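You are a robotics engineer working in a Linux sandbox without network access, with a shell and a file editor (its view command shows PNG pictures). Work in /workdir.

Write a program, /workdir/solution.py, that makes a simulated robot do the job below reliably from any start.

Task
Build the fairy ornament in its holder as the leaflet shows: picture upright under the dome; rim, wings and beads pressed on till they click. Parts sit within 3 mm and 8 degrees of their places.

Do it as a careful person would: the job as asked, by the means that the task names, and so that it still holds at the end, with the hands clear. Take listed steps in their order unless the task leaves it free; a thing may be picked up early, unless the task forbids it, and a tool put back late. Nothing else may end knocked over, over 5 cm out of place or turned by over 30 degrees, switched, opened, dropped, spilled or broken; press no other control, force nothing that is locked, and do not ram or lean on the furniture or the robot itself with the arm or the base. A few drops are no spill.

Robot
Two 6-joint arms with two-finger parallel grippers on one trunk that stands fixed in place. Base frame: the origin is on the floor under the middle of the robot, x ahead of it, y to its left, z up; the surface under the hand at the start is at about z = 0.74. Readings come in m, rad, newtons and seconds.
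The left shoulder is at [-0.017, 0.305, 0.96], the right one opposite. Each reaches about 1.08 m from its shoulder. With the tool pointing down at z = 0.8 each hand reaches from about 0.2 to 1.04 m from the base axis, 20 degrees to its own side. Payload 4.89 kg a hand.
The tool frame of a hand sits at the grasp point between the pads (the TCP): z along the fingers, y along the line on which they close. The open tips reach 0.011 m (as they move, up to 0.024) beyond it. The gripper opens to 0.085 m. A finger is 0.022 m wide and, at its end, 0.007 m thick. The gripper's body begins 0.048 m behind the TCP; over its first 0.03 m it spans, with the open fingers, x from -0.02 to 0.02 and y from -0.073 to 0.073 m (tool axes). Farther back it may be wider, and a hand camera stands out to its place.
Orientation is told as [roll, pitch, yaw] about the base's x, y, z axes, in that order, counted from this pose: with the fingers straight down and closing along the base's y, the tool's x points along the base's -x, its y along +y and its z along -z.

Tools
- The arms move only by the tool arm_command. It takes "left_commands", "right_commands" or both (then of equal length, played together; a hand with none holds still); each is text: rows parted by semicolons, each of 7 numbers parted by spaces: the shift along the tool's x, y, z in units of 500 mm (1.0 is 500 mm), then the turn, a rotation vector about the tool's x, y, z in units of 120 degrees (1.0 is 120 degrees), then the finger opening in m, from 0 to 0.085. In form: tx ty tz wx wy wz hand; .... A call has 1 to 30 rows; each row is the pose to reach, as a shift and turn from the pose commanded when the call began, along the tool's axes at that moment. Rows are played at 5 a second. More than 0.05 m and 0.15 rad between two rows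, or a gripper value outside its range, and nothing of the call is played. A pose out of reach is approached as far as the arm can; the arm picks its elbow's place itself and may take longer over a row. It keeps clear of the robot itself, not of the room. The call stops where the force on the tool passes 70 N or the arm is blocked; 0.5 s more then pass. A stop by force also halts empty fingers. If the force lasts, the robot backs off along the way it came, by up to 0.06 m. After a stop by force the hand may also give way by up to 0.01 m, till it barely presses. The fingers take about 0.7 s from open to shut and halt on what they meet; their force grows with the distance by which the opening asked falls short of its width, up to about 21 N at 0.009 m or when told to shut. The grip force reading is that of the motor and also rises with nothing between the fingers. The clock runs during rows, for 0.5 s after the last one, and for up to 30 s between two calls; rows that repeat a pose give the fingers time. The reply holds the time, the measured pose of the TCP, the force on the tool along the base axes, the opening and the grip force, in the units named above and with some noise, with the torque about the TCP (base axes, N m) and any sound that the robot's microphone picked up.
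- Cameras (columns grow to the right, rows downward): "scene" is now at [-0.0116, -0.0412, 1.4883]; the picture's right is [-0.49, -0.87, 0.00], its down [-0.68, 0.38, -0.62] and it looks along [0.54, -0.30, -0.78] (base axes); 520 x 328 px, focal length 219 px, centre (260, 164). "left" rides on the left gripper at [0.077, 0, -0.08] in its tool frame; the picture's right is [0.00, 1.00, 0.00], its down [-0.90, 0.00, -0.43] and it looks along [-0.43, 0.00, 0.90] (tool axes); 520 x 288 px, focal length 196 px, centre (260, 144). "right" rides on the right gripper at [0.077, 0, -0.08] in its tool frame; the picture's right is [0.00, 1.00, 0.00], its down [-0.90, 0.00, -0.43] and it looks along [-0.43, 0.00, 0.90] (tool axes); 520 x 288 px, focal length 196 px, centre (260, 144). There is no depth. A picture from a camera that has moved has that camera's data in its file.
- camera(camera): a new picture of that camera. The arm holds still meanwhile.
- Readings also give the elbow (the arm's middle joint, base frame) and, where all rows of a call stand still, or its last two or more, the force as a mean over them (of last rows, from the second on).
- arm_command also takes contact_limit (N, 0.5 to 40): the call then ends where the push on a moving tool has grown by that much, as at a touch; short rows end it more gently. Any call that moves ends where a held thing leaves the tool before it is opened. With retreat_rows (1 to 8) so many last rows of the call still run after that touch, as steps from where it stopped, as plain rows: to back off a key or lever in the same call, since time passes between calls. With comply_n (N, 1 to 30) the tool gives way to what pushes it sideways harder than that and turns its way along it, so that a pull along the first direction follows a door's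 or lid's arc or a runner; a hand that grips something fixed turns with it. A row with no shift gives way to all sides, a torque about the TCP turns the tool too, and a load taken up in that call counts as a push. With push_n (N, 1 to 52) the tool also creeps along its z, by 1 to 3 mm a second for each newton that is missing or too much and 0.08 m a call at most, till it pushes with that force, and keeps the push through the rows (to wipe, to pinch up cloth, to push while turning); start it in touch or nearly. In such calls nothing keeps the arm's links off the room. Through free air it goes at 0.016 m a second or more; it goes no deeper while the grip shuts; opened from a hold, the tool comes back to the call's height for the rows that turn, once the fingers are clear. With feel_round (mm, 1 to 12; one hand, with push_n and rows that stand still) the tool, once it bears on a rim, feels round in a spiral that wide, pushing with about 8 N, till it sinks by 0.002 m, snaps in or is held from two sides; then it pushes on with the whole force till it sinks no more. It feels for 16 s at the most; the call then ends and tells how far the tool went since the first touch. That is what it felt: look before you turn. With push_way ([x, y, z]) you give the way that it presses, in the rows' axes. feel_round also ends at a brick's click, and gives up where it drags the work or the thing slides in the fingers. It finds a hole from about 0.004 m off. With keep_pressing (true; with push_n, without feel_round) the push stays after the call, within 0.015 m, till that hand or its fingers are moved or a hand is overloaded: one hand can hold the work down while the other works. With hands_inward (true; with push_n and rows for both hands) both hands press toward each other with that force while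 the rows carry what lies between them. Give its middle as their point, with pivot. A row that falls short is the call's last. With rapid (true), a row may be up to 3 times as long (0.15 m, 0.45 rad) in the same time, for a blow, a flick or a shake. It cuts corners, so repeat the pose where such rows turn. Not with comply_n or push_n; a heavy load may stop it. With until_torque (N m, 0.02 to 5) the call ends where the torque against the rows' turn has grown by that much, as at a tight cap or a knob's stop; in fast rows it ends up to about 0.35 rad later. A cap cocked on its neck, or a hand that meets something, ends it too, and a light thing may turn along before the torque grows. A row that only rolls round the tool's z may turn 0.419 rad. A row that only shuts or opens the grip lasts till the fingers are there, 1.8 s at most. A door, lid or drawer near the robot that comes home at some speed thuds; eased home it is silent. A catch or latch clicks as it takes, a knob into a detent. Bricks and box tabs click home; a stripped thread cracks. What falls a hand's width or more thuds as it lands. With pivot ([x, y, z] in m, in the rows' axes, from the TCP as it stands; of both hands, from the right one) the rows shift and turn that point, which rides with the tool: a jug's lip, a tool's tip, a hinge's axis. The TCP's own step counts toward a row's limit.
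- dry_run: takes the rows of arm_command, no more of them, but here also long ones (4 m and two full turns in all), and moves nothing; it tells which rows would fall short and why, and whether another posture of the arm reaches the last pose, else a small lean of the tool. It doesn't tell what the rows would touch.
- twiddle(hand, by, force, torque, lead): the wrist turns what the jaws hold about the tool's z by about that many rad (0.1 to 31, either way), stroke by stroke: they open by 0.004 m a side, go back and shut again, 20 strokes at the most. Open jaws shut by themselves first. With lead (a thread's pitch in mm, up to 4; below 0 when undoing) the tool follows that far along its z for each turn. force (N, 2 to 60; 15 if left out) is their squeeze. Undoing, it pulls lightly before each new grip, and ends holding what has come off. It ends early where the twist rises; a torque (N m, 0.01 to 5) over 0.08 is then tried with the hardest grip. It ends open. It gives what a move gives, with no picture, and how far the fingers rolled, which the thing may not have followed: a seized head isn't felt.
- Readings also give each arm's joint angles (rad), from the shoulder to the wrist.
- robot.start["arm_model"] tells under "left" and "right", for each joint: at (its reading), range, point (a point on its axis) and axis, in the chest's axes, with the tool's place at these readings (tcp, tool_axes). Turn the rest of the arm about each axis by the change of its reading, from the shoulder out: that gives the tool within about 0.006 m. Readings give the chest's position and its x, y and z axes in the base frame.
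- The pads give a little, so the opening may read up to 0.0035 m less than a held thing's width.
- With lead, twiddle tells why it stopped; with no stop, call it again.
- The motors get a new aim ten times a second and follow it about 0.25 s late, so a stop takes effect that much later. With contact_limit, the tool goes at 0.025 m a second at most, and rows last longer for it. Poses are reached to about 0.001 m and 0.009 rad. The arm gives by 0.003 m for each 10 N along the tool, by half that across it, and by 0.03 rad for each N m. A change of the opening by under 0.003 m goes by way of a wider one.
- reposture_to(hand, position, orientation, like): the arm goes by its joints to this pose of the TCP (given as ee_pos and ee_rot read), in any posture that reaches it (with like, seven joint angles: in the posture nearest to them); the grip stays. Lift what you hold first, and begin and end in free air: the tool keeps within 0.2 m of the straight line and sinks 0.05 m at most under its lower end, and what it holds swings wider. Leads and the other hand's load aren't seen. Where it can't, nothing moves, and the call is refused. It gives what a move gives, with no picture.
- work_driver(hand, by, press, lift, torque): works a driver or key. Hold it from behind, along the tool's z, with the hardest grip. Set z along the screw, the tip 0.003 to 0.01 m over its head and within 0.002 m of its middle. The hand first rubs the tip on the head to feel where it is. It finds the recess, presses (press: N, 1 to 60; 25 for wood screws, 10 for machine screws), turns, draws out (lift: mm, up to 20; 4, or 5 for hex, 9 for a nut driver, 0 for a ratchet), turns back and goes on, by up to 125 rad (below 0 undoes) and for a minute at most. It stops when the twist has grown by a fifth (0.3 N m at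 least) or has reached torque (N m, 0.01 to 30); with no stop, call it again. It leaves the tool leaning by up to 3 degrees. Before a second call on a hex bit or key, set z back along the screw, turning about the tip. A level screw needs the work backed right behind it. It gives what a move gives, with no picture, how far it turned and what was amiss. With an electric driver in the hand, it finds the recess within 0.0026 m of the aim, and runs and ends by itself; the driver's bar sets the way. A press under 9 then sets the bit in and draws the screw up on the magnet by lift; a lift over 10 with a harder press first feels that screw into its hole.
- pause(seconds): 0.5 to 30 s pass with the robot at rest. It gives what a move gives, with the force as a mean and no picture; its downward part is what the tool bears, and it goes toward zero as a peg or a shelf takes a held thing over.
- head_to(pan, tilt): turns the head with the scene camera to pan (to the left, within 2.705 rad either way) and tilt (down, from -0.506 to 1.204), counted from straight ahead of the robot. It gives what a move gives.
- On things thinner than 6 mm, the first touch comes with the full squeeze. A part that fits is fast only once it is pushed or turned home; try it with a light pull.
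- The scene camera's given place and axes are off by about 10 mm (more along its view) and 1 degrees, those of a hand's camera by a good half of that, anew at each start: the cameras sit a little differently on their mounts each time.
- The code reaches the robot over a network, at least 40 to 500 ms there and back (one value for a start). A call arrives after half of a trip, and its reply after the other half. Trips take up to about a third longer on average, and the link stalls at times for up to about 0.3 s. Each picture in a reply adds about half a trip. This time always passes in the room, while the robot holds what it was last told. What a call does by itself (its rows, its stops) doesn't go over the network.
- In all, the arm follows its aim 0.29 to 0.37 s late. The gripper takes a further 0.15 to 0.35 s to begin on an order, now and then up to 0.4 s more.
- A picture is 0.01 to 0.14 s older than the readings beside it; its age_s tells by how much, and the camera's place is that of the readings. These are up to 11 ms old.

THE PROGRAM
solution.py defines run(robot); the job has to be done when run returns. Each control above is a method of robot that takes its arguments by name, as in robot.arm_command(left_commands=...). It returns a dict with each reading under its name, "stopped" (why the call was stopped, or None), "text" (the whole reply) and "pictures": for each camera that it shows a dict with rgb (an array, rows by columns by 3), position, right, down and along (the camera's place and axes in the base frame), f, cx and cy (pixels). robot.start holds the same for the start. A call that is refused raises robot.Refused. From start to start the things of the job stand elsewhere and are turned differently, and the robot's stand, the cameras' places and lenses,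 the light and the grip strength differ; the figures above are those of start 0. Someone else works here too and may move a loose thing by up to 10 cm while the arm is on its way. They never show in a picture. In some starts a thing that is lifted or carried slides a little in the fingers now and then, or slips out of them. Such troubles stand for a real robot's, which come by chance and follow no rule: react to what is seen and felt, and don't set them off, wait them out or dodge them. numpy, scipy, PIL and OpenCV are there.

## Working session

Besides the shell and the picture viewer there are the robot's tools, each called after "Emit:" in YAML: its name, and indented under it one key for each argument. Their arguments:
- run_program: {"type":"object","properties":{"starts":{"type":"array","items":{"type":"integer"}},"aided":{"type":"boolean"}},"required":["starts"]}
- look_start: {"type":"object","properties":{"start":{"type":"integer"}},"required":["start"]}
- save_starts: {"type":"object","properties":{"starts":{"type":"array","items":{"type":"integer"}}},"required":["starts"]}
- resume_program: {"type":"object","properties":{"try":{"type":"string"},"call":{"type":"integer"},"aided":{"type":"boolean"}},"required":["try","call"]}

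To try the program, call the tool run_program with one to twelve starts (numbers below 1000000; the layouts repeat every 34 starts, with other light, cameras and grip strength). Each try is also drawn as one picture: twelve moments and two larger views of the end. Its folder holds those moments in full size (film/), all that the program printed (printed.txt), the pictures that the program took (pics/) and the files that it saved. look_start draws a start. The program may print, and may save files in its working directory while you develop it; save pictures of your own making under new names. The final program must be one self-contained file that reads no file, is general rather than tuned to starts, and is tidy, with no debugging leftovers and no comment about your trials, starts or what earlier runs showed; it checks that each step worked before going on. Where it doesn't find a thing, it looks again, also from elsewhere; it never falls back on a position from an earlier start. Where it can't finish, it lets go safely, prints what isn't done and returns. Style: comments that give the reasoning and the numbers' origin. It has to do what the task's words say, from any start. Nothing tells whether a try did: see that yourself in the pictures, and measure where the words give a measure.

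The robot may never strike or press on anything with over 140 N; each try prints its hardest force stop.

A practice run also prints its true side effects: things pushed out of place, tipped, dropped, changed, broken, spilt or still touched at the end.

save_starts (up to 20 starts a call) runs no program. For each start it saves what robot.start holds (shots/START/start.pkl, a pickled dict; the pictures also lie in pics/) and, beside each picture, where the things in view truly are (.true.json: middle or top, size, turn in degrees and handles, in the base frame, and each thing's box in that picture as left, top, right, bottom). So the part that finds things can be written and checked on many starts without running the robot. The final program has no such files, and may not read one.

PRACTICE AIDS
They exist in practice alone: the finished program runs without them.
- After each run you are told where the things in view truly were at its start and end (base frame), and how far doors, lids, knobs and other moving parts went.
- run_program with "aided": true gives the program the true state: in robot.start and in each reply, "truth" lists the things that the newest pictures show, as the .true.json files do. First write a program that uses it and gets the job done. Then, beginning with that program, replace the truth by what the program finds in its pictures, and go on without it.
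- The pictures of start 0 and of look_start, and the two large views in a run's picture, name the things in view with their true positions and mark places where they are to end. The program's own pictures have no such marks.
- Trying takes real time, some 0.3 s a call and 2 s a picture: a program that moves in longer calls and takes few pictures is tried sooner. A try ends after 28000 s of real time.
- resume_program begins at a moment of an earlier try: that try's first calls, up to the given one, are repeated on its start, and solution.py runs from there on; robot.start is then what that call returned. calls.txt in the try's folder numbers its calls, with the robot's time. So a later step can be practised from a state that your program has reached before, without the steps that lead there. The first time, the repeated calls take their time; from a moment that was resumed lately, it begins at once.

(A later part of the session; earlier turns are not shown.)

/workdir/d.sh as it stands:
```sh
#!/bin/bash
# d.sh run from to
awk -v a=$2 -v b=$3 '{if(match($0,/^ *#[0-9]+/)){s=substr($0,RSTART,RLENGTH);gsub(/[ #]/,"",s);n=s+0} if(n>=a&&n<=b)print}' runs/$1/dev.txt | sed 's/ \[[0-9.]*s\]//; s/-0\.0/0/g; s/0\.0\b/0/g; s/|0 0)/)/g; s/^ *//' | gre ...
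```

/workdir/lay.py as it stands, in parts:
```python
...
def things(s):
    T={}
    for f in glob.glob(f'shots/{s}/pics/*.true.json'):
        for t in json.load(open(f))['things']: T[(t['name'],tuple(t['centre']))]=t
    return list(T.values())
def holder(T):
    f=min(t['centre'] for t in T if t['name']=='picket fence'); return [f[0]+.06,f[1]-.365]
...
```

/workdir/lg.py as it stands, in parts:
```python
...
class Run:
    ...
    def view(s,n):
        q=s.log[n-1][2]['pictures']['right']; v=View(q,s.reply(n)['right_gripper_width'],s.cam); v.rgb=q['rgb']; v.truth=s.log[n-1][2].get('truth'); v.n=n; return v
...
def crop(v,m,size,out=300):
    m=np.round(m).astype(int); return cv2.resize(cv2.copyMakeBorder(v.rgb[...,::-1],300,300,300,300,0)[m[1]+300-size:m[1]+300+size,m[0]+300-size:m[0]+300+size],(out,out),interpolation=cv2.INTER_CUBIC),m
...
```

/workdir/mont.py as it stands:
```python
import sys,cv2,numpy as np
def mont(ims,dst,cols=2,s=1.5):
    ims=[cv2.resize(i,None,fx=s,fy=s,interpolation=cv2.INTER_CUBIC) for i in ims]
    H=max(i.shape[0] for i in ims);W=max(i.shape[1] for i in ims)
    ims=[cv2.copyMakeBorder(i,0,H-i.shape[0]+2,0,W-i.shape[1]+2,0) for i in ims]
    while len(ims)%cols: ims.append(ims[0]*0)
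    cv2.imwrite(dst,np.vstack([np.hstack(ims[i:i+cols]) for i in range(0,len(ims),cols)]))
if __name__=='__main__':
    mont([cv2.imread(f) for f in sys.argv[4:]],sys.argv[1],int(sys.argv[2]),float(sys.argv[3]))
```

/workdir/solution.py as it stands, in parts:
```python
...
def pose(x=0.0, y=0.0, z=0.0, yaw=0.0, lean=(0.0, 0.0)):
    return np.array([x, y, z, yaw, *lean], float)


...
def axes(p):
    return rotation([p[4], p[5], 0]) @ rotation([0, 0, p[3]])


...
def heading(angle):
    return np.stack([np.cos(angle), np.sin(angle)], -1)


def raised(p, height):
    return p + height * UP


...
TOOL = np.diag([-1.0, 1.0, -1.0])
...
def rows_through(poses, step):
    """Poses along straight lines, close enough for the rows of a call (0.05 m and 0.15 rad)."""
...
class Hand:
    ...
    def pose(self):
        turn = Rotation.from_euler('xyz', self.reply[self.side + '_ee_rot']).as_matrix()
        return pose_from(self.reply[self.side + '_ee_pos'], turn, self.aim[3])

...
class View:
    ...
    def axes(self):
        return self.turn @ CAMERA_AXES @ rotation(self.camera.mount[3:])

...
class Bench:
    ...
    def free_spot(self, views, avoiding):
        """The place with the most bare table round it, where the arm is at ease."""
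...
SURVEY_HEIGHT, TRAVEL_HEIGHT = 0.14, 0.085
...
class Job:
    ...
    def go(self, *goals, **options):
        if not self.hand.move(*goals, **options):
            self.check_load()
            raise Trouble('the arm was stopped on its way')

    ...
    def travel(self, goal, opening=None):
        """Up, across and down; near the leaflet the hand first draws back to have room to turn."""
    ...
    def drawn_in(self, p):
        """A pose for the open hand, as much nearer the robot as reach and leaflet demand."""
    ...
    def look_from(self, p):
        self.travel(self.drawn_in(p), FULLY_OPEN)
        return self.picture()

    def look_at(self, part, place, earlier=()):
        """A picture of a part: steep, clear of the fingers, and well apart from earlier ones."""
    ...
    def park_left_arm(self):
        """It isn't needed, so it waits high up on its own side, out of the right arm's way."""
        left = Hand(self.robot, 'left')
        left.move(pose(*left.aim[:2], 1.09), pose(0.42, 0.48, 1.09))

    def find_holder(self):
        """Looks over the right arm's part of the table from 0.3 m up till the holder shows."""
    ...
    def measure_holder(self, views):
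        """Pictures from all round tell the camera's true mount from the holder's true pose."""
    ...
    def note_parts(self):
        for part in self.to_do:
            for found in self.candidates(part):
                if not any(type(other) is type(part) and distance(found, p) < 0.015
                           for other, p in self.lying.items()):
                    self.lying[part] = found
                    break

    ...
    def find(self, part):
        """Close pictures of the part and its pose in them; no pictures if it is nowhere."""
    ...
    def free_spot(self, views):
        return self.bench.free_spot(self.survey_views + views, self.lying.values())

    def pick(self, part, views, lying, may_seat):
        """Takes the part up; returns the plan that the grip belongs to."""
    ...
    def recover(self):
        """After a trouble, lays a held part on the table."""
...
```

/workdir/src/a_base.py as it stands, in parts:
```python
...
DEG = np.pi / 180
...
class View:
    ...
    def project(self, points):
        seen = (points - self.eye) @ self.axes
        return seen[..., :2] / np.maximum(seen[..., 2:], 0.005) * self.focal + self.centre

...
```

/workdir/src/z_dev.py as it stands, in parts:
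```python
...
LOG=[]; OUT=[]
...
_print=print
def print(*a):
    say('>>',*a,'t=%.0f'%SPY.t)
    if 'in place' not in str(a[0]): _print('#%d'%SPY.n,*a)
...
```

View /workdir/v/a.png

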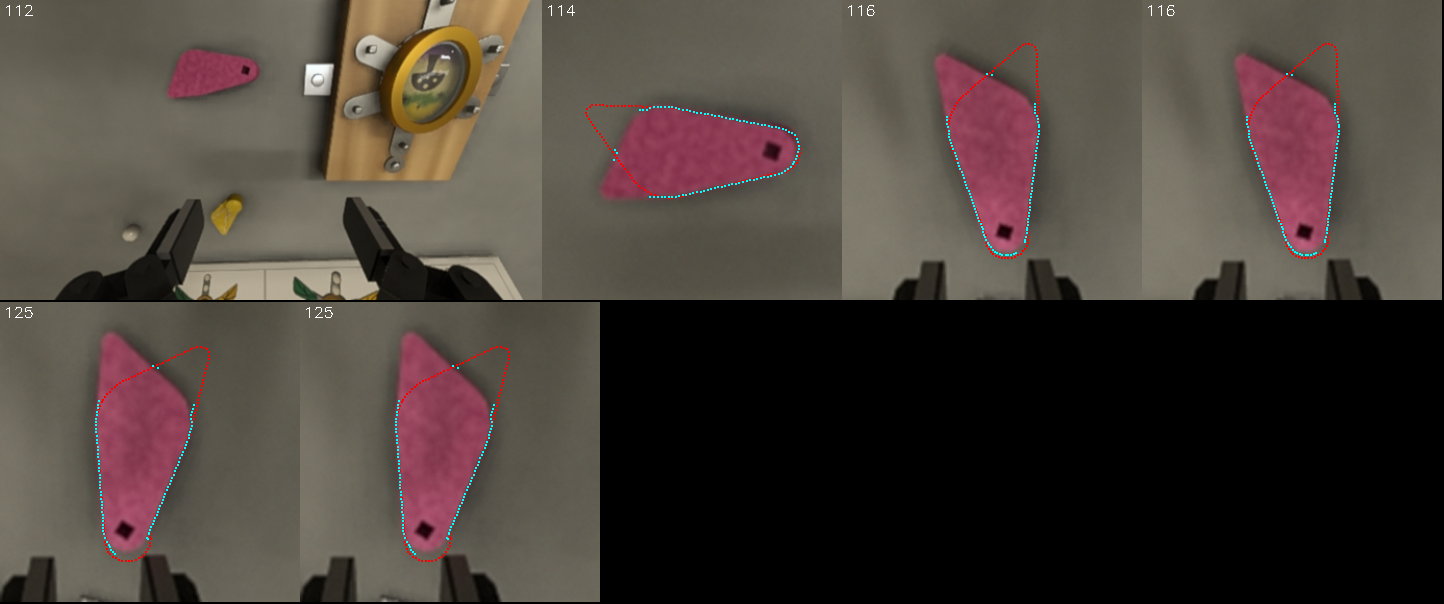

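```bash
cd /workdir && cat > t19.py <<'E'
from lg import *
for r in sorted(glob.glob('runs/01*')):
    R=Run(r[5:]); L=R.log
    for k,(n,a,o) in enumerate(L):
        if 'left the tool' in o['text']:
            rows=np.array([x.split() for x in a['right_commands'].split(';')],float)
            p0=np.array(L[k-1][2]['right_ee_pos']); p1=np.array(o['right_ee_pos'])
            print(r[5:],k+1,o['stopped'][:20],'rows',len(rows),'moved',(p1-p0)*1000,'dt',round(o['t']-L[k-1][2]['t'],2),'w',L[k-1][2]['right_gripper_width'],o['right_gripper_width'],'F',L[k-1][2]['right_grip_force'],[l for l in o['text'].split('\n') if 'sound' in l or 'heard' in l])
    out=[]
    F=R.d['fits']
    for a,b in zip(F,F[1:]):
        if a[4] is not None and b[4] is not None and a[0]==b[0]:
            d=b[3]-b[2]
            if b[5]>.5 and (np.abs(d[:3]).max()>.002 or np.abs(d[3:]).max()>.08): out.append('#%d %s d%s r%s q%.2f/%.2f'%(b[0],b[1][:6],(d[:3]*1000).round(1),(d[3:]/DEG).round(0),a[5],b[5]))
    print('   ',r[5:],*out,sep='\n       ')
E
python3 t19.py
```

```text
Traceback (most recent call last):
  File "/workdir/t19.py", line 10, in <module>
    F=R.d['fits']
      ~~~^^^^^^^^
KeyError: 'fits'
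```

```bash
cd /workdir && sed -i "s/R.d\['fits'\]$/R.d.get('fits',[])/" t19.py && python3 t19.py
```

```text
   
       010_start9
   
       011_start36
       #179 purple d[-0.5  0.1  2. ] r[-1.  0. -5.] q0.62/0.96
       #266 green  d[ 1.8 -0.  -2.4] r[  3.  -0. -10.] q0.65/1.00
   
       011_start41
   
       011_start55
       #68 dome d[-0.   0.2  6.2] r[ 3. -0. -6.] q0.73/0.66
   
       011_start57
   
       011_start65
011_start86 132 stopped in row 3 (ri rows 17 moved [ 1.1  1.1 16.8] dt 1.2 w 0.0149 0.0 F 0.6 []
011_start86 142 stopped in row 13 (r rows 13 moved [166.8   3.9  18.6] dt 3.3 w 0.0156 0.0001 F 19.7 []
011_start86 193 stopped in row 20 (r rows 20 moved [ 75.4 372.1  21.9] dt 4.9 w 0.0151 0.0 F 20.1 []
   
       011_start86
       #216 purple d[-1.   0.  -1.1] r[ 7. -0.  6.] q0.00/0.70
012_start40 110 stopped in row 9 (ri rows 22 moved [-2.6 43.  19.9] dt 2.6 w 0.0152 0.0 F 24.2 []
   
       012_start40
   
       012_start48
   
       012_start51
       #46 oval d[-0.5  0.7  0.4] r[-6. -0. -2.] q0.84/0.75
   
       012_start55
       #161 purple d[ 1.3  0.  -2.1] r[ 0. -0. -1.] q0.94/0.96
012_start62 213 stopped in row 13 (r rows 14 moved [170.6 345.2  23.6] dt 3.3 w 0.0156 0.0 F 28.8 []
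   
       012_start62
       #149 purple d[0.  0.2 0.5] r[ 5. -0.  0.] q0.90/0.91
012_start65 138 stopped in row 8 (ri rows 9 moved [  -4.2 -172.7   22.5] dt 2.4 w 0.0152 0.0002 F 43.9 []
012_start65 174 stopped in row 1 (ri rows 22 moved [ 0.  -0.1 -0.5] dt 1.3 w 0.0001 0.0001 F 35.4 []
   
       012_start65
       #68 dome d[-1.4  0.2  5.5] r[ 1. -0. -4.] q0.69/0.66
       #105 rim d[ 0.3 -0.2 -0.9] r[-1.  0.  6.] q0.65/0.76
       #227 green  d[ 0.6 -0.3 -1.2] r[-5. -0.  2.] q0.98/0.96
   
       012_start73
   
       012_start99
       #46 oval d[-0.3  0.7 -0.1] r[-6. -0. -3.] q0.75/0.69
```

```bash
cd /workdir && cp -r src src_012 && cat > x_drop.py <<'E'

def fall(self,part,goal,frac):
    h=self.hand; height=self.bench.table+TRAVEL_HEIGHT
    up=raised(h.aim,height-h.aim[2]); self.go(up)
    path=rows_through([up,goal],.04); tool=axes(h.aim)@TOOL; rows=[]; path=path[:22]
    for k,p in enumerate(path):
        shift=(p[:3]-h.aim[:3])@tool/.5; turn=Rotation.from_matrix(tool.T@axes(p)@TOOL).as_rotvec()/(120*DEG)
        rows.append(' '.join('%.6f'%v for v in(*shift,*turn,0 if k<frac*len(path) else h.width+.001)))
    h.reply=self.robot.arm_command(right_commands='; '.join(rows)); h.aim=h.pose; h.opening=h.width
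    self.load=None
def build(self):
    rng=np.random.default_rng(1)
    self.park_left_arm(); self.measure_holder(self.find_holder()); self.note_parts()
    for part in self.to_do[::-1]:
        for k in range(4):
            try:
                views,lying=self.find(part)
                if not views: break
                plan=self.pick(part,views,lying,True)
                spot=self.bench.free_spot(self.survey_views,list(self.lying.values()))
                a=rng.uniform(0,6.28); z=self.bench.table+TRAVEL_HEIGHT
                self.travel(self.drawn_in(pose(*(spot-.17*heading(a)),z,0)))
                fall(self,part,self.drawn_in(pose(*(spot+.1*heading(a)),z,rng.uniform(-1,1))),.1)
                self.lying[part]=pose(*spot,self.bench.table)
                self.look_from(pose(*(spot-(.03,0)),self.bench.table+.14))
                T=[t for t in LOG[-1][2]['truth'] if t['name'][-4:]==part.name[-4:] or t['name'][:4]==part.name[:4] or part.name in t['name']]
                t=min(T,key=lambda t:np.linalg.norm(t['centre'][:2]-spot)) if T else None
                _print(SPY.n,part.name,t and (np.round((t['centre']-np.r_[spot,.74])*1000),t['size'],{k:v for k,v in t.items() if k not in('name','centre','size','box')}))
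                if t: self.lying[part]=pose(*t['centre'][:2],self.bench.table)
                self.look_at(part,self.lying[part])
            except Trouble as e:
                print(e); self.recover(); break
Job.build=build
E
cat src/[a-e]_*.py src/z_dev.py x_drop.py > solution.py; python3 -c "import solution"; python3 - <<'E'
import lay
for s in range(34): print(s,lay.holder(lay.things(s)),end='; ')
E
```

```text
0 [0.56, -0.32]; 1 [0.76, -0.32]; 2 [0.81, -0.37]; 3 [0.76, -0.32]; 4 [0.6599999999999999, -0.37]; 5 [0.71, -0.37]; 6 [0.6599999999999999, -0.32]; 7 [0.56, -0.32]; 8 [0.71, -0.37]; 9 [0.6100000000000001, -0.37]; 10 [0.71, -0.37]; 11 [0.76, -0.32]; 12 [0.76, -0.32]; 13 [0.56, -0.32]; 14 [0.81, -0.32]; 15 [0.6599999999999999, -0.32]; 16 [0.71, -0.42]; 17 [0.76, -0.37]; 18 [0.81, -0.32]; 19 [0.6599999999999999, -0.32]; 20 [0.81, -0.37]; 21 [0.8600000000000001, -0.32]; 22 [0.71, -0.32]; 23 [0.6599999999999999, -0.32]; 24 [0.76, -0.32]; 25 [0.76, -0.37]; 26 [0.81, -0.32]; 27 [0.71, -0.32]; 28 [0.71, -0.32]; 29 [0.56, -0.32]; 30 [0.56, -0.32]; 31 [0.76, -0.32]; 32 [0.71, -0.37]; 33 [0.76, -0.32]; 
```

Emit:
run_program:
  starts: [9,41]
  aided: true

```text
start 9: the program ran to its end; ended at 1021 s after 549 calls; force stops 0; side effects: none; picture: runs/013_start9/film.png
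truly, at the start (base frame, m): dusted clay oval middle [0.527, -0.265, 0.761], turned -51.0 degrees; glass dome middle [0.666, -0.224, 0.746], turned -64.0 degrees; brass rim middle [0.67, -0.123, 0.747], turned -131.0 degrees; purple wing middle [0.675, -0.59, 0.746], turned 36.0 degrees; pink wing middle [0.731, -0.323, 0.746], turned 130.0 degrees; green wing middle [0.446, -0.366, 0.746], turned 164.0 degrees; yellow wing middle [0.427, -0.626, 0.746], turned 45.0 degrees; pearl bead middle [0.679, -0.517, 0.747], turned -60.0 degrees; pearl bead middle [0.502, -0.487, 0.747], turned -110.0 degrees; pearl bead middle [0.484, -0.533, 0.747], turned -32.0 degrees; picket fence middle [0.55, -0.005, 0.757], turned -85.0 degrees; window wall middle [0.552, 0.095, 0.771], turned -93.0 degrees; picket fence middle [0.61, -0.005, 0.757], turned -94.0 degrees; window wall middle [0.622, 0.095, 0.771], turned -84.0 degrees; signpost middle [0.684, 0.016, 0.765], turned -100.0 degrees; plain wall middle [0.552, 0.19, 0.771], turned -86.0 degrees
truly, at the end (base frame, m): dusted clay oval middle [0.66, -0.583, 0.743], turned -92.0 degrees; glass dome middle [0.629, -0.469, 0.748], turned -141.0 degrees; brass rim middle [0.669, -0.123, 0.747], turned -131.0 degrees; purple wing middle [0.718, -0.418, 0.76], turned -120.0 degrees; pink wing middle [0.649, -0.461, 0.746], turned -95.0 degrees; green wing middle [0.643, -0.695, 0.746], turned -165.0 degrees; yellow wing middle [0.623, -0.629, 0.743], turned 97.0 degrees; pearl bead middle [0.652, -0.719, 0.747], turned -18.0 degrees; pearl bead middle [0.661, -0.639, 0.747], turned -35.0 degrees; pearl bead middle [0.626, -0.788, 0.747], turned -46.0 degrees; ornament back middle [0.609, -0.37, 0.764], turned -90.0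 degrees; leaflet middle [0.912, -0.41, 0.873], turned -90.0 degrees; drying rest middle [0.511, -0.232, 0.749], turned -63.0 degrees
: 167, 'foot_top_z': [0.731, 0.756]})
165 green wing (array([-117.,    0.,    6.]), [0.046, 0.041, 0.012], {'yaw': 43.0, 'tilt': 0, 'foot_top_z': [0.74, 0.752]})
202 green wing (array([-22.,  91.,   6.]), [0.046, 0.041, 0.012], {'yaw': -123.0, 'tilt': 0, 'foot_top_z': [0.74, 0.752]})
219 green wing (array([106., -35.,   6.]), [0.046, 0.041, 0.012], {'yaw': -166.0, 'tilt': 0, 'foot_top_z': [0.74, 0.752]})
236 yellow wing (array([ 90., -23.,   3.]), [0.046, 0.041, 0.012], {'yaw': 87.0, 'tilt': 167, 'foot_top_z': [0.731, 0.756]})
#248 the fingers didn't close on the yellow wing
264 purple wing (array([108.,  23.,   3.]), [0.046, 0.041, 0.012], {'yaw': 81.0, 'tilt': 167, 'foot_top_z': [0.731, 0.756]})
301 purple wing (array([  23., -109.,    6.]), [0.063, 0.049, 0.012], {'yaw': -111.0, 'tilt': 0, 'foot_top_z': [0.74, 0.752]})
318 purple wing (array([-81.,  -3.,   6.]), [0.063, 0.049, 0.012], {'yaw': 170.0, 'tilt': 0, 'foot_top_z': [0.74, 0.752]})
335 purple wing (array([ 31., 104.,  20.]), [0.063, 0.049, 0.012], {'yaw': -120.0, 'tilt': 90, 'foot_top_z': [0.73, 0.789]})
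353 pink wing (array([ -8., -40.,   6.]), [0.063, 0.049, 0.012], {'yaw': 68.0, 'tilt': 0, 'foot_top_z': [0.74, 0.752]})
370 pink wing (array([-93.,   1.,   6.]), [0.063, 0.049, 0.012], {'yaw': 1.0, 'tilt': 0, 'foot_top_z': [0.74, 0.752]})
387 pink wing (array([-73., -53.,   6.]), [0.063, 0.049, 0.012], {'yaw': 29.0, 'tilt': 0, 'foot_top_z': [0.74, 0.752]})
404 pink wing (array([ 31., 104.,  20.]), [0.063, 0.049, 0.012], {'yaw': -120.0, 'tilt': 90, 'foot_top_z': [0.73, 0.789]})
#419 the rim slipped out of the fingers
437 dome (array([-25.,   9.,   6.]), [0.042, 0.054, 0.012], {'yaw': -120.0, 'tilt': 0, 'foot_top_z': [0.74, 0.752]})
457 dome (array([62., 18.,  6.]), [0.042, 0.054, 0.012], {'yaw': -92.0, 'tilt': 0, 'foot_top_z': [0.74, 0.752]})
477 dome (array([-71., -37.,   6.]), [0.042, 0.054, 0.012], {'yaw': -82.0, 'tilt': 0, 'foot_top_z': [0.74, 0.752]})
497 dome (array([-58.,  53.,   8.]), [0.042, 0.054, 0.012], {'yaw': -141.0, 'tilt': 4, 'foot_top_z': [0.739, 0.756]})
514 oval (array([  4., -88.,   3.]), [0.042, 0.054, 0.006], {'yaw': -80.0, 'tilt': 0, 'foot_top_z': [0.74, 0.746]})
531 oval (array([112.,   3.,   3.]), [0.042, 0.054, 0.006], {'yaw': -94.0, 'tilt': 0, 'foot_top_z': [0.74, 0.746]})
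#548 the oval slipped out of the fingers
#549 not done: oval, dome, rim, pink wing, purple wing, yellow wing, green wing, top bead, upper tail bead, lower tail bead
calls 549 t 1020.6 cpu 116 left 10

start 41: the program ran to its end; ended at 913 s after 491 calls; force stops 0; side effects: house wall tipped; house wall was pushed out of place; picture: runs/013_start41/film.png
truly, at the start (base frame, m): dusted clay oval middle [0.441, -0.206, 0.761], turned -73.0 degrees; glass dome middle [0.715, -0.059, 0.752], turned 62.0 degrees; brass rim middle [0.693, -0.264, 0.747], turned -164.0 degrees; purple wing middle [0.625, -0.112, 0.746], turned 112.0 degrees; pink wing middle [0.707, -0.11, 0.746], turned 92.0 degrees; green wing middle [0.592, -0.606, 0.746], turned 47.0 degrees; yellow wing middle [0.429, -0.64, 0.746], turned -98.0 degrees; pearl bead middle [0.633, -0.46, 0.747], turned 51.0 degrees; pearl bead middle [0.44, -0.487, 0.747], turned 94.0 degrees; pearl bead middle [0.529, -0.201, 0.747], turned -101.0 degrees; picket fence middle [0.56, 0.045, 0.757], turned -94.0 degrees; signpost middle [0.634, 0.066, 0.765], turned -100.0 degrees; picket fence middle [0.5, 0.045, 0.757], turned -85.0 degrees; drying rest middle [0.438, -0.169, 0.749], turned -85.0 degrees; window wall middle [0.572, 0.145, 0.771], turned -84.0 degrees; ornament back middle [0.559, -0.32, 0.764], turned -90.0 degrees
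truly, at the end (base frame, m): dusted clay oval middle [0.469, -0.645, 0.743], turned -90.0 degrees; glass dome middle [0.716, -0.058, 0.746], turned 62.0 degrees; brass rim middle [0.486, -0.715, 0.747], turned -77.0 degrees; purple wing middle [0.476, -0.005, 0.743], turned -169.0 degrees; pink wing middle [0.711, -0.111, 0.746], turned 84.0 degrees; green wing middle [0.627, -0.572, 0.743], turned -163.0 degrees; yellow wing middle [0.619, -0.464, 0.743], turned 5.0 degrees; pearl bead middle [0.442, 0.048, 0.747], turned 94.0 degrees; pearl bead middle [0.691, -0.083, 0.747], turned -148.0 degrees; pearl bead middle [0.505, -0.138, 0.747], turned -108.0 degrees; ornament back middle [0.559, -0.32, 0.764], turned -90.0 degrees; plain wall middle [0.502, 0.24, 0.771], turned -86.0 degrees; plain wall middle [0.572, 0.24, 0.771], turned -95.0 degrees
er tail bead
#109 the fingers didn't close on the upper tail bead
124 top bead (array([ 41., -95.,   7.]), [0.016, 0.016, 0.014], {'yaw': 62.0, 'tilt': 0, 'foot_top_z': [0.74, 0.755]})
140 top bead (array([-67., -84.,  15.]), [0.016, 0.016, 0.014], {'yaw': -111.0, 'tilt': 0, 'foot_top_z': [0.748, 0.762]})
#151 the fingers met something beside the top bead
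166 green wing (array([101., -57.,   6.]), [0.063, 0.049, 0.012], {'yaw': 113.0, 'tilt': 0, 'foot_top_z': [0.74, 0.752]})
185 green wing (array([101., -57.,   6.]), [0.063, 0.049, 0.012], {'yaw': 113.0, 'tilt': 0, 'foot_top_z': [0.74, 0.752]})
222 green wing (array([ 63., -83.,   6.]), [0.046, 0.041, 0.012], {'yaw': 44.0, 'tilt': 0, 'foot_top_z': [0.74, 0.752]})
242 green wing (array([ 43., -82.,   3.]), [0.046, 0.041, 0.012], {'yaw': -165.0, 'tilt': 167, 'foot_top_z': [0.731, 0.756]})
259 yellow wing (array([-18.,  14.,   3.]), [0.046, 0.041, 0.012], {'yaw': 38.0, 'tilt': 167, 'foot_top_z': [0.731, 0.756]})
#272 the fingers didn't close on the yellow wing
287 purple wing (array([ -44., -108.,   12.]), [0.063, 0.049, 0.012], {'yaw': 171.0, 'tilt': 10, 'foot_top_z': [0.74, 0.764]})
305 purple wing (array([-48.,  49.,   3.]), [0.063, 0.049, 0.012], {'yaw': -169.0, 'tilt': 167, 'foot_top_z': [0.73, 0.757]})
#320 the fingers didn't close on the purple wing
#330 the fingers met something beside the pink wing
344 rim (array([ 94., -10.,   7.]), [0.055, 0.067, 0.015], {'yaw': -74.0, 'tilt': 0, 'foot_top_z': [0.74, 0.755]})
361 rim (array([-119.,   23.,   15.]), [0.055, 0.067, 0.015], {'yaw': -84.0, 'tilt': 0, 'foot_top_z': [0.748, 0.763]})
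379 rim (array([80., 27.,  7.]), [0.055, 0.067, 0.015], {'yaw': -96.0, 'tilt': 0, 'foot_top_z': [0.74, 0.755]})
397 rim (array([-52., -87.,   7.]), [0.055, 0.067, 0.015], {'yaw': -77.0, 'tilt': 0, 'foot_top_z': [0.74, 0.755]})
#412 the fingers met something beside the dome
427 oval (array([84.,  4.,  3.]), [0.042, 0.054, 0.006], {'yaw': -101.0, 'tilt': 0, 'foot_top_z': [0.74, 0.746]})
444 oval (array([45., 57.,  5.]), [0.042, 0.054, 0.006], {'yaw': -63.0, 'tilt': 5, 'foot_top_z': [0.739, 0.751]})
464 oval (array([54., -8.,  3.]), [0.042, 0.054, 0.006], {'yaw': -83.0, 'tilt': 0, 'foot_top_z': [0.74, 0.746]})
488 oval (array([-69., -17.,   3.]), [0.042, 0.054, 0.006], {'yaw': -90.0, 'tilt': 0, 'foot_top_z': [0.74, 0.746]})
#491 not done: oval, dome, rim, pink wing, purple wing, yellow wing, green wing, top bead, upper tail bead, lower tail bead
calls 491 t 912.4 cpu 103 left 10
```

```bash
cd /workdir && head -c 1500 runs/013_start9/printed.txt | sed 's/array//; s/, .foot.*//; s/\[0.0[^]]*\],//'; echo; head -c 1300 runs/013_start41/printed.txt| sed 's/array//; s/, .foot.*//; s/\[0.0[^]]*\],//'; cat > t20.py <<'E'
from lg import *
for r in ('013_start41',):
    R=Run(r); last={}
    for n in R.pics:
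        for t in R.log[n-1][2].get('truth',[]):
            if 'wall' in t['name'] and t['tilt']>10 and t['name'] not in last: last[t['name']]=1; print(n,t)
    for k,(nm,a,o) in enumerate(R.log):
        if 'right_ee_pos' in o and o['right_ee_pos'][1]>-0.0 and k>40: print(k+1,np.round(o['right_ee_pos'],3),np.round(o['right_ee_rot'],1),o['stopped'])
E
python3 t20.py | head -40; ./d.sh 013_start9 415 420; ./d.sh 013_start9 543 549
```

```text
49 lower tail bead (([-47., 147.,   7.]),  {'yaw': -110.0, 'tilt': 0
#55 the lower tail bead isn't where it was a moment ago
#69 the upper tail bead slipped out of the fingers
83 top bead (([-91.,  32.,   7.]),  {'yaw': -22.0, 'tilt': 0
100 top bead (([-42., -97.,   7.]),  {'yaw': 32.0, 'tilt': 109
117 top bead (([109., -16.,   7.]),  {'yaw': -5.0, 'tilt': 90
#129 the fingers didn't close on the top bead
147 green wing (([-115.,  -11.,    3.]),  {'yaw': 177.0, 'tilt': 167
165 green wing (([-117.,    0.,    6.]),  {'yaw': 43.0, 'tilt': 0
202 green wing (([-22.,  91.,   6.]),  {'yaw': -123.0, 'tilt': 0
219 green wing (([106., -35.,   6.]),  {'yaw': -166.0, 'tilt': 0
236 yellow wing (([ 90., -23.,   3.]),  {'yaw': 87.0, 'tilt': 167
#248 the fingers didn't close on the yellow wing
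264 purple wing (([108.,  23.,   3.]),  {'yaw': 81.0, 'tilt': 167
301 purple wing (([  23., -109.,    6.]), [0.063, 0.049,
49 lower tail bead (([   5., -147.,    7.]),  {'yaw': -101.0, 'tilt': 0
66 lower tail bead (([-67., -86.,  15.]),  {'yaw': -111.0, 'tilt': 0
#77 the fingers met something beside the lower tail bead
#109 the fingers didn't close on the upper tail bead
124 top bead (([ 41., -95.,   7.]),  {'yaw': 62.0, 'tilt': 0
140 top bead (([-67., -84.,  15.]),  {'yaw': -111.0, 'tilt': 0
#151 the fingers met something beside the top bead
166 green wing (([101., -57.,   6.]),  {'yaw': 113.0, 'tilt': 0
185 green wing (([101., -57.,   6.]),  {'yaw': 113.0, 'tilt': 0
222 green wing (([ 63., -83.,   6.]),  {'yaw': 44.0, 'tilt': 0
242 green wing (([ 43., -82.,   3.]),  {'yaw': -165.0, 'tilt': 167
259 yellow wing (([-18.,  14.,   3.]),  {'yaw': 38.0, 'tilt': 167
#272 the fingers didn't 185 {'name': 'window wall', 'centre': [0.457, 0.138, 0.749], 'size': [0.057, 0.018, 0.062], 'yaw': -108.0, 'tilt': 90, 'foot_top_z': [0.74, 0.758]}
64 [0.58 0.02 0.82] [0.  0.  0.9] None
122 [0.49 0.04 0.82] [-0.  -0.  -0.2] None
136 [0.44 0.1  0.83] [0. 0. 0.] None
137 [0.44 0.09 0.83] [0. 0. 0.] None
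181 [0.52 0.11 0.82] [-0.  0. -0.] None
182 [0.52 0.11 0.82] [-0.  0.  0.] None
208 [0.58 0.05 0.82] [-0. -0.  0.] None
210 [0.54 0.05 0.8 ] [ 0.   0.1 -0.2] None
212 [0.53 0.05 0.8 ] [ 0.  -0.  -0.2] None
213 [0.53 0.05 0.78] [ 0.  -0.  -0.2] None
214 [0.53 0.05 0.78] [ 0.  -0.  -0.2] None
215 [0.53 0.05 0.77] [ 0.  -0.  -0.2] None
216 [0.53 0.05 0.77] [ 0.  -0.  -0.2] None
217 [0.53 0.05 0.8 ] [ 0.  -0.  -0.2] None
285 [0.56 0.04 0.83] [-0.   0.  -0.5] None
301 [0.52 0.12 0.82] [ 0. -0. -0.] None
302 [0.52 0.12 0.82] [ 0. -0. -0.] None
#419 stopped in row 3 (right hand): the held thing left the tool; the commanded pose is now the measured one
>> the rim slipped out of the fingers t=774
#548 stopped in row 3 (right hand): the held thing left the tool; the commanded pose is now the measured one
>> the oval slipped out of the fingers t=1019
>> not done: oval, dome, rim, pink wing, purple wing, yellow wing, green wing, top bead, upper tail bead, lower tail bead t=1021
```

```bash
cd /workdir && cat > t21.py <<'E'
from lg import *
R=Run('013_start9'); ims=[]
for a,b,nm,cond in((83,86,'bead',lambda t:t['tilt']==0),(100,106,'bead',lambda t:t['tilt']>45),(117,133,'bead',lambda t:t['tilt']>45),(335,341,'purple',lambda t:t['tilt']>45),(236,243,'yellow',lambda t:t['tilt']>45)):
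    for n in R.pics:
        if a<=n<=b:
            v=R.view(n); T=[t for t in v.truth if nm in t['name'] and cond(t)]
            if not T: continue
            t=min(T,key=lambda t:np.linalg.norm(v.project(np.array(t['centre']))-(260,100)))
            im,_=crop(v,v.project(np.array(t['centre'])),26 if nm=='bead' else 70,210); im=im.copy()
            cv2.putText(im,'%d %d %d'%(n,t['tilt'],t['yaw']),(3,15),0,.5,(255,255,255),1); ims.append(im)
mont(ims,'v/a.png',7,1)
E
python3 t21.py; ./d.sh 013_start9 100 132 | grep -v picture | cut -c1-130 | head -40
```

```text
fit top bead n1 (513.0 -759.0 739.8|10) -> (512.9 -757.9 739.5|9.6) q0.84
fit top bead n1 (628.5 -786.0 739.8|0) -> (627.2 -787.2 739.3|-2.7) q0.95
plan pick (512.9 -757.9 767.5|-5.4) w15 final True put (656.8 -370.2 788.9|0)
fit top bead n2 (512.9 -757.9 739.5|9.6) -> (512.0 -758.6 742.2|8.5) q0.70
fit top bead n2 (512.0 -758.6 739.8|8.5) -> (513.0 -758.6 739.8|8.9) q0.69
fit top bead n1 (513.0 -758.6 739.8|8.9) -> (513.5 -758.8 739.8|8.9) q0.80
plan pick (513.0 -758.6 767.9|-6.1) w15 final True put (656.8 -370.2 788.9|0)
pick held (0.2 0 -27.5|0|0.2 0) w 17.1
fit top bead n1 (650 -713.0 739.8|10) -> (650.2 -714.0 739.1|13.5) q1.00
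fit top bead n1 (656.0 -642.5 739.8|0) -> (656.0 -643.8 740.2|-5.0) q0.88
plan pick (656.0 -643.8 768.2|70) w15 final True put (656.8 -370.2 788.9|0)
fit top bead n2 (656.0 -643.8 740.2|-5.0) -> (655.8 -643.6 744.0|-1.8) q0.85
fit top bead n1 (655.8 -643.6 744.0|-1.8) -> (656.0 -643.6 744.0|-1.8) q1.00
plan pick (655.8 -643.6 772.1|58.2) w15 final True put (656.8 -370.2 788.9|0)
>> the fingers didn't close on the top bead t=253
fit green wing n1 (459.4 -382.2 739.8|260) -> (456.4 -382.2 738.0|254.1|-0.8 2.7) q1.00
fit green wing n1 (427.9 -362.7 739.8|90) -> (431.4 -365.0 738.8|91.7|-4.3 15.5) q0.45
plan pick (457.7 -381.8 767.2|-45.9|-0.8 2.7) w16 final True put (588.2 -410.7 790.1|60)
```

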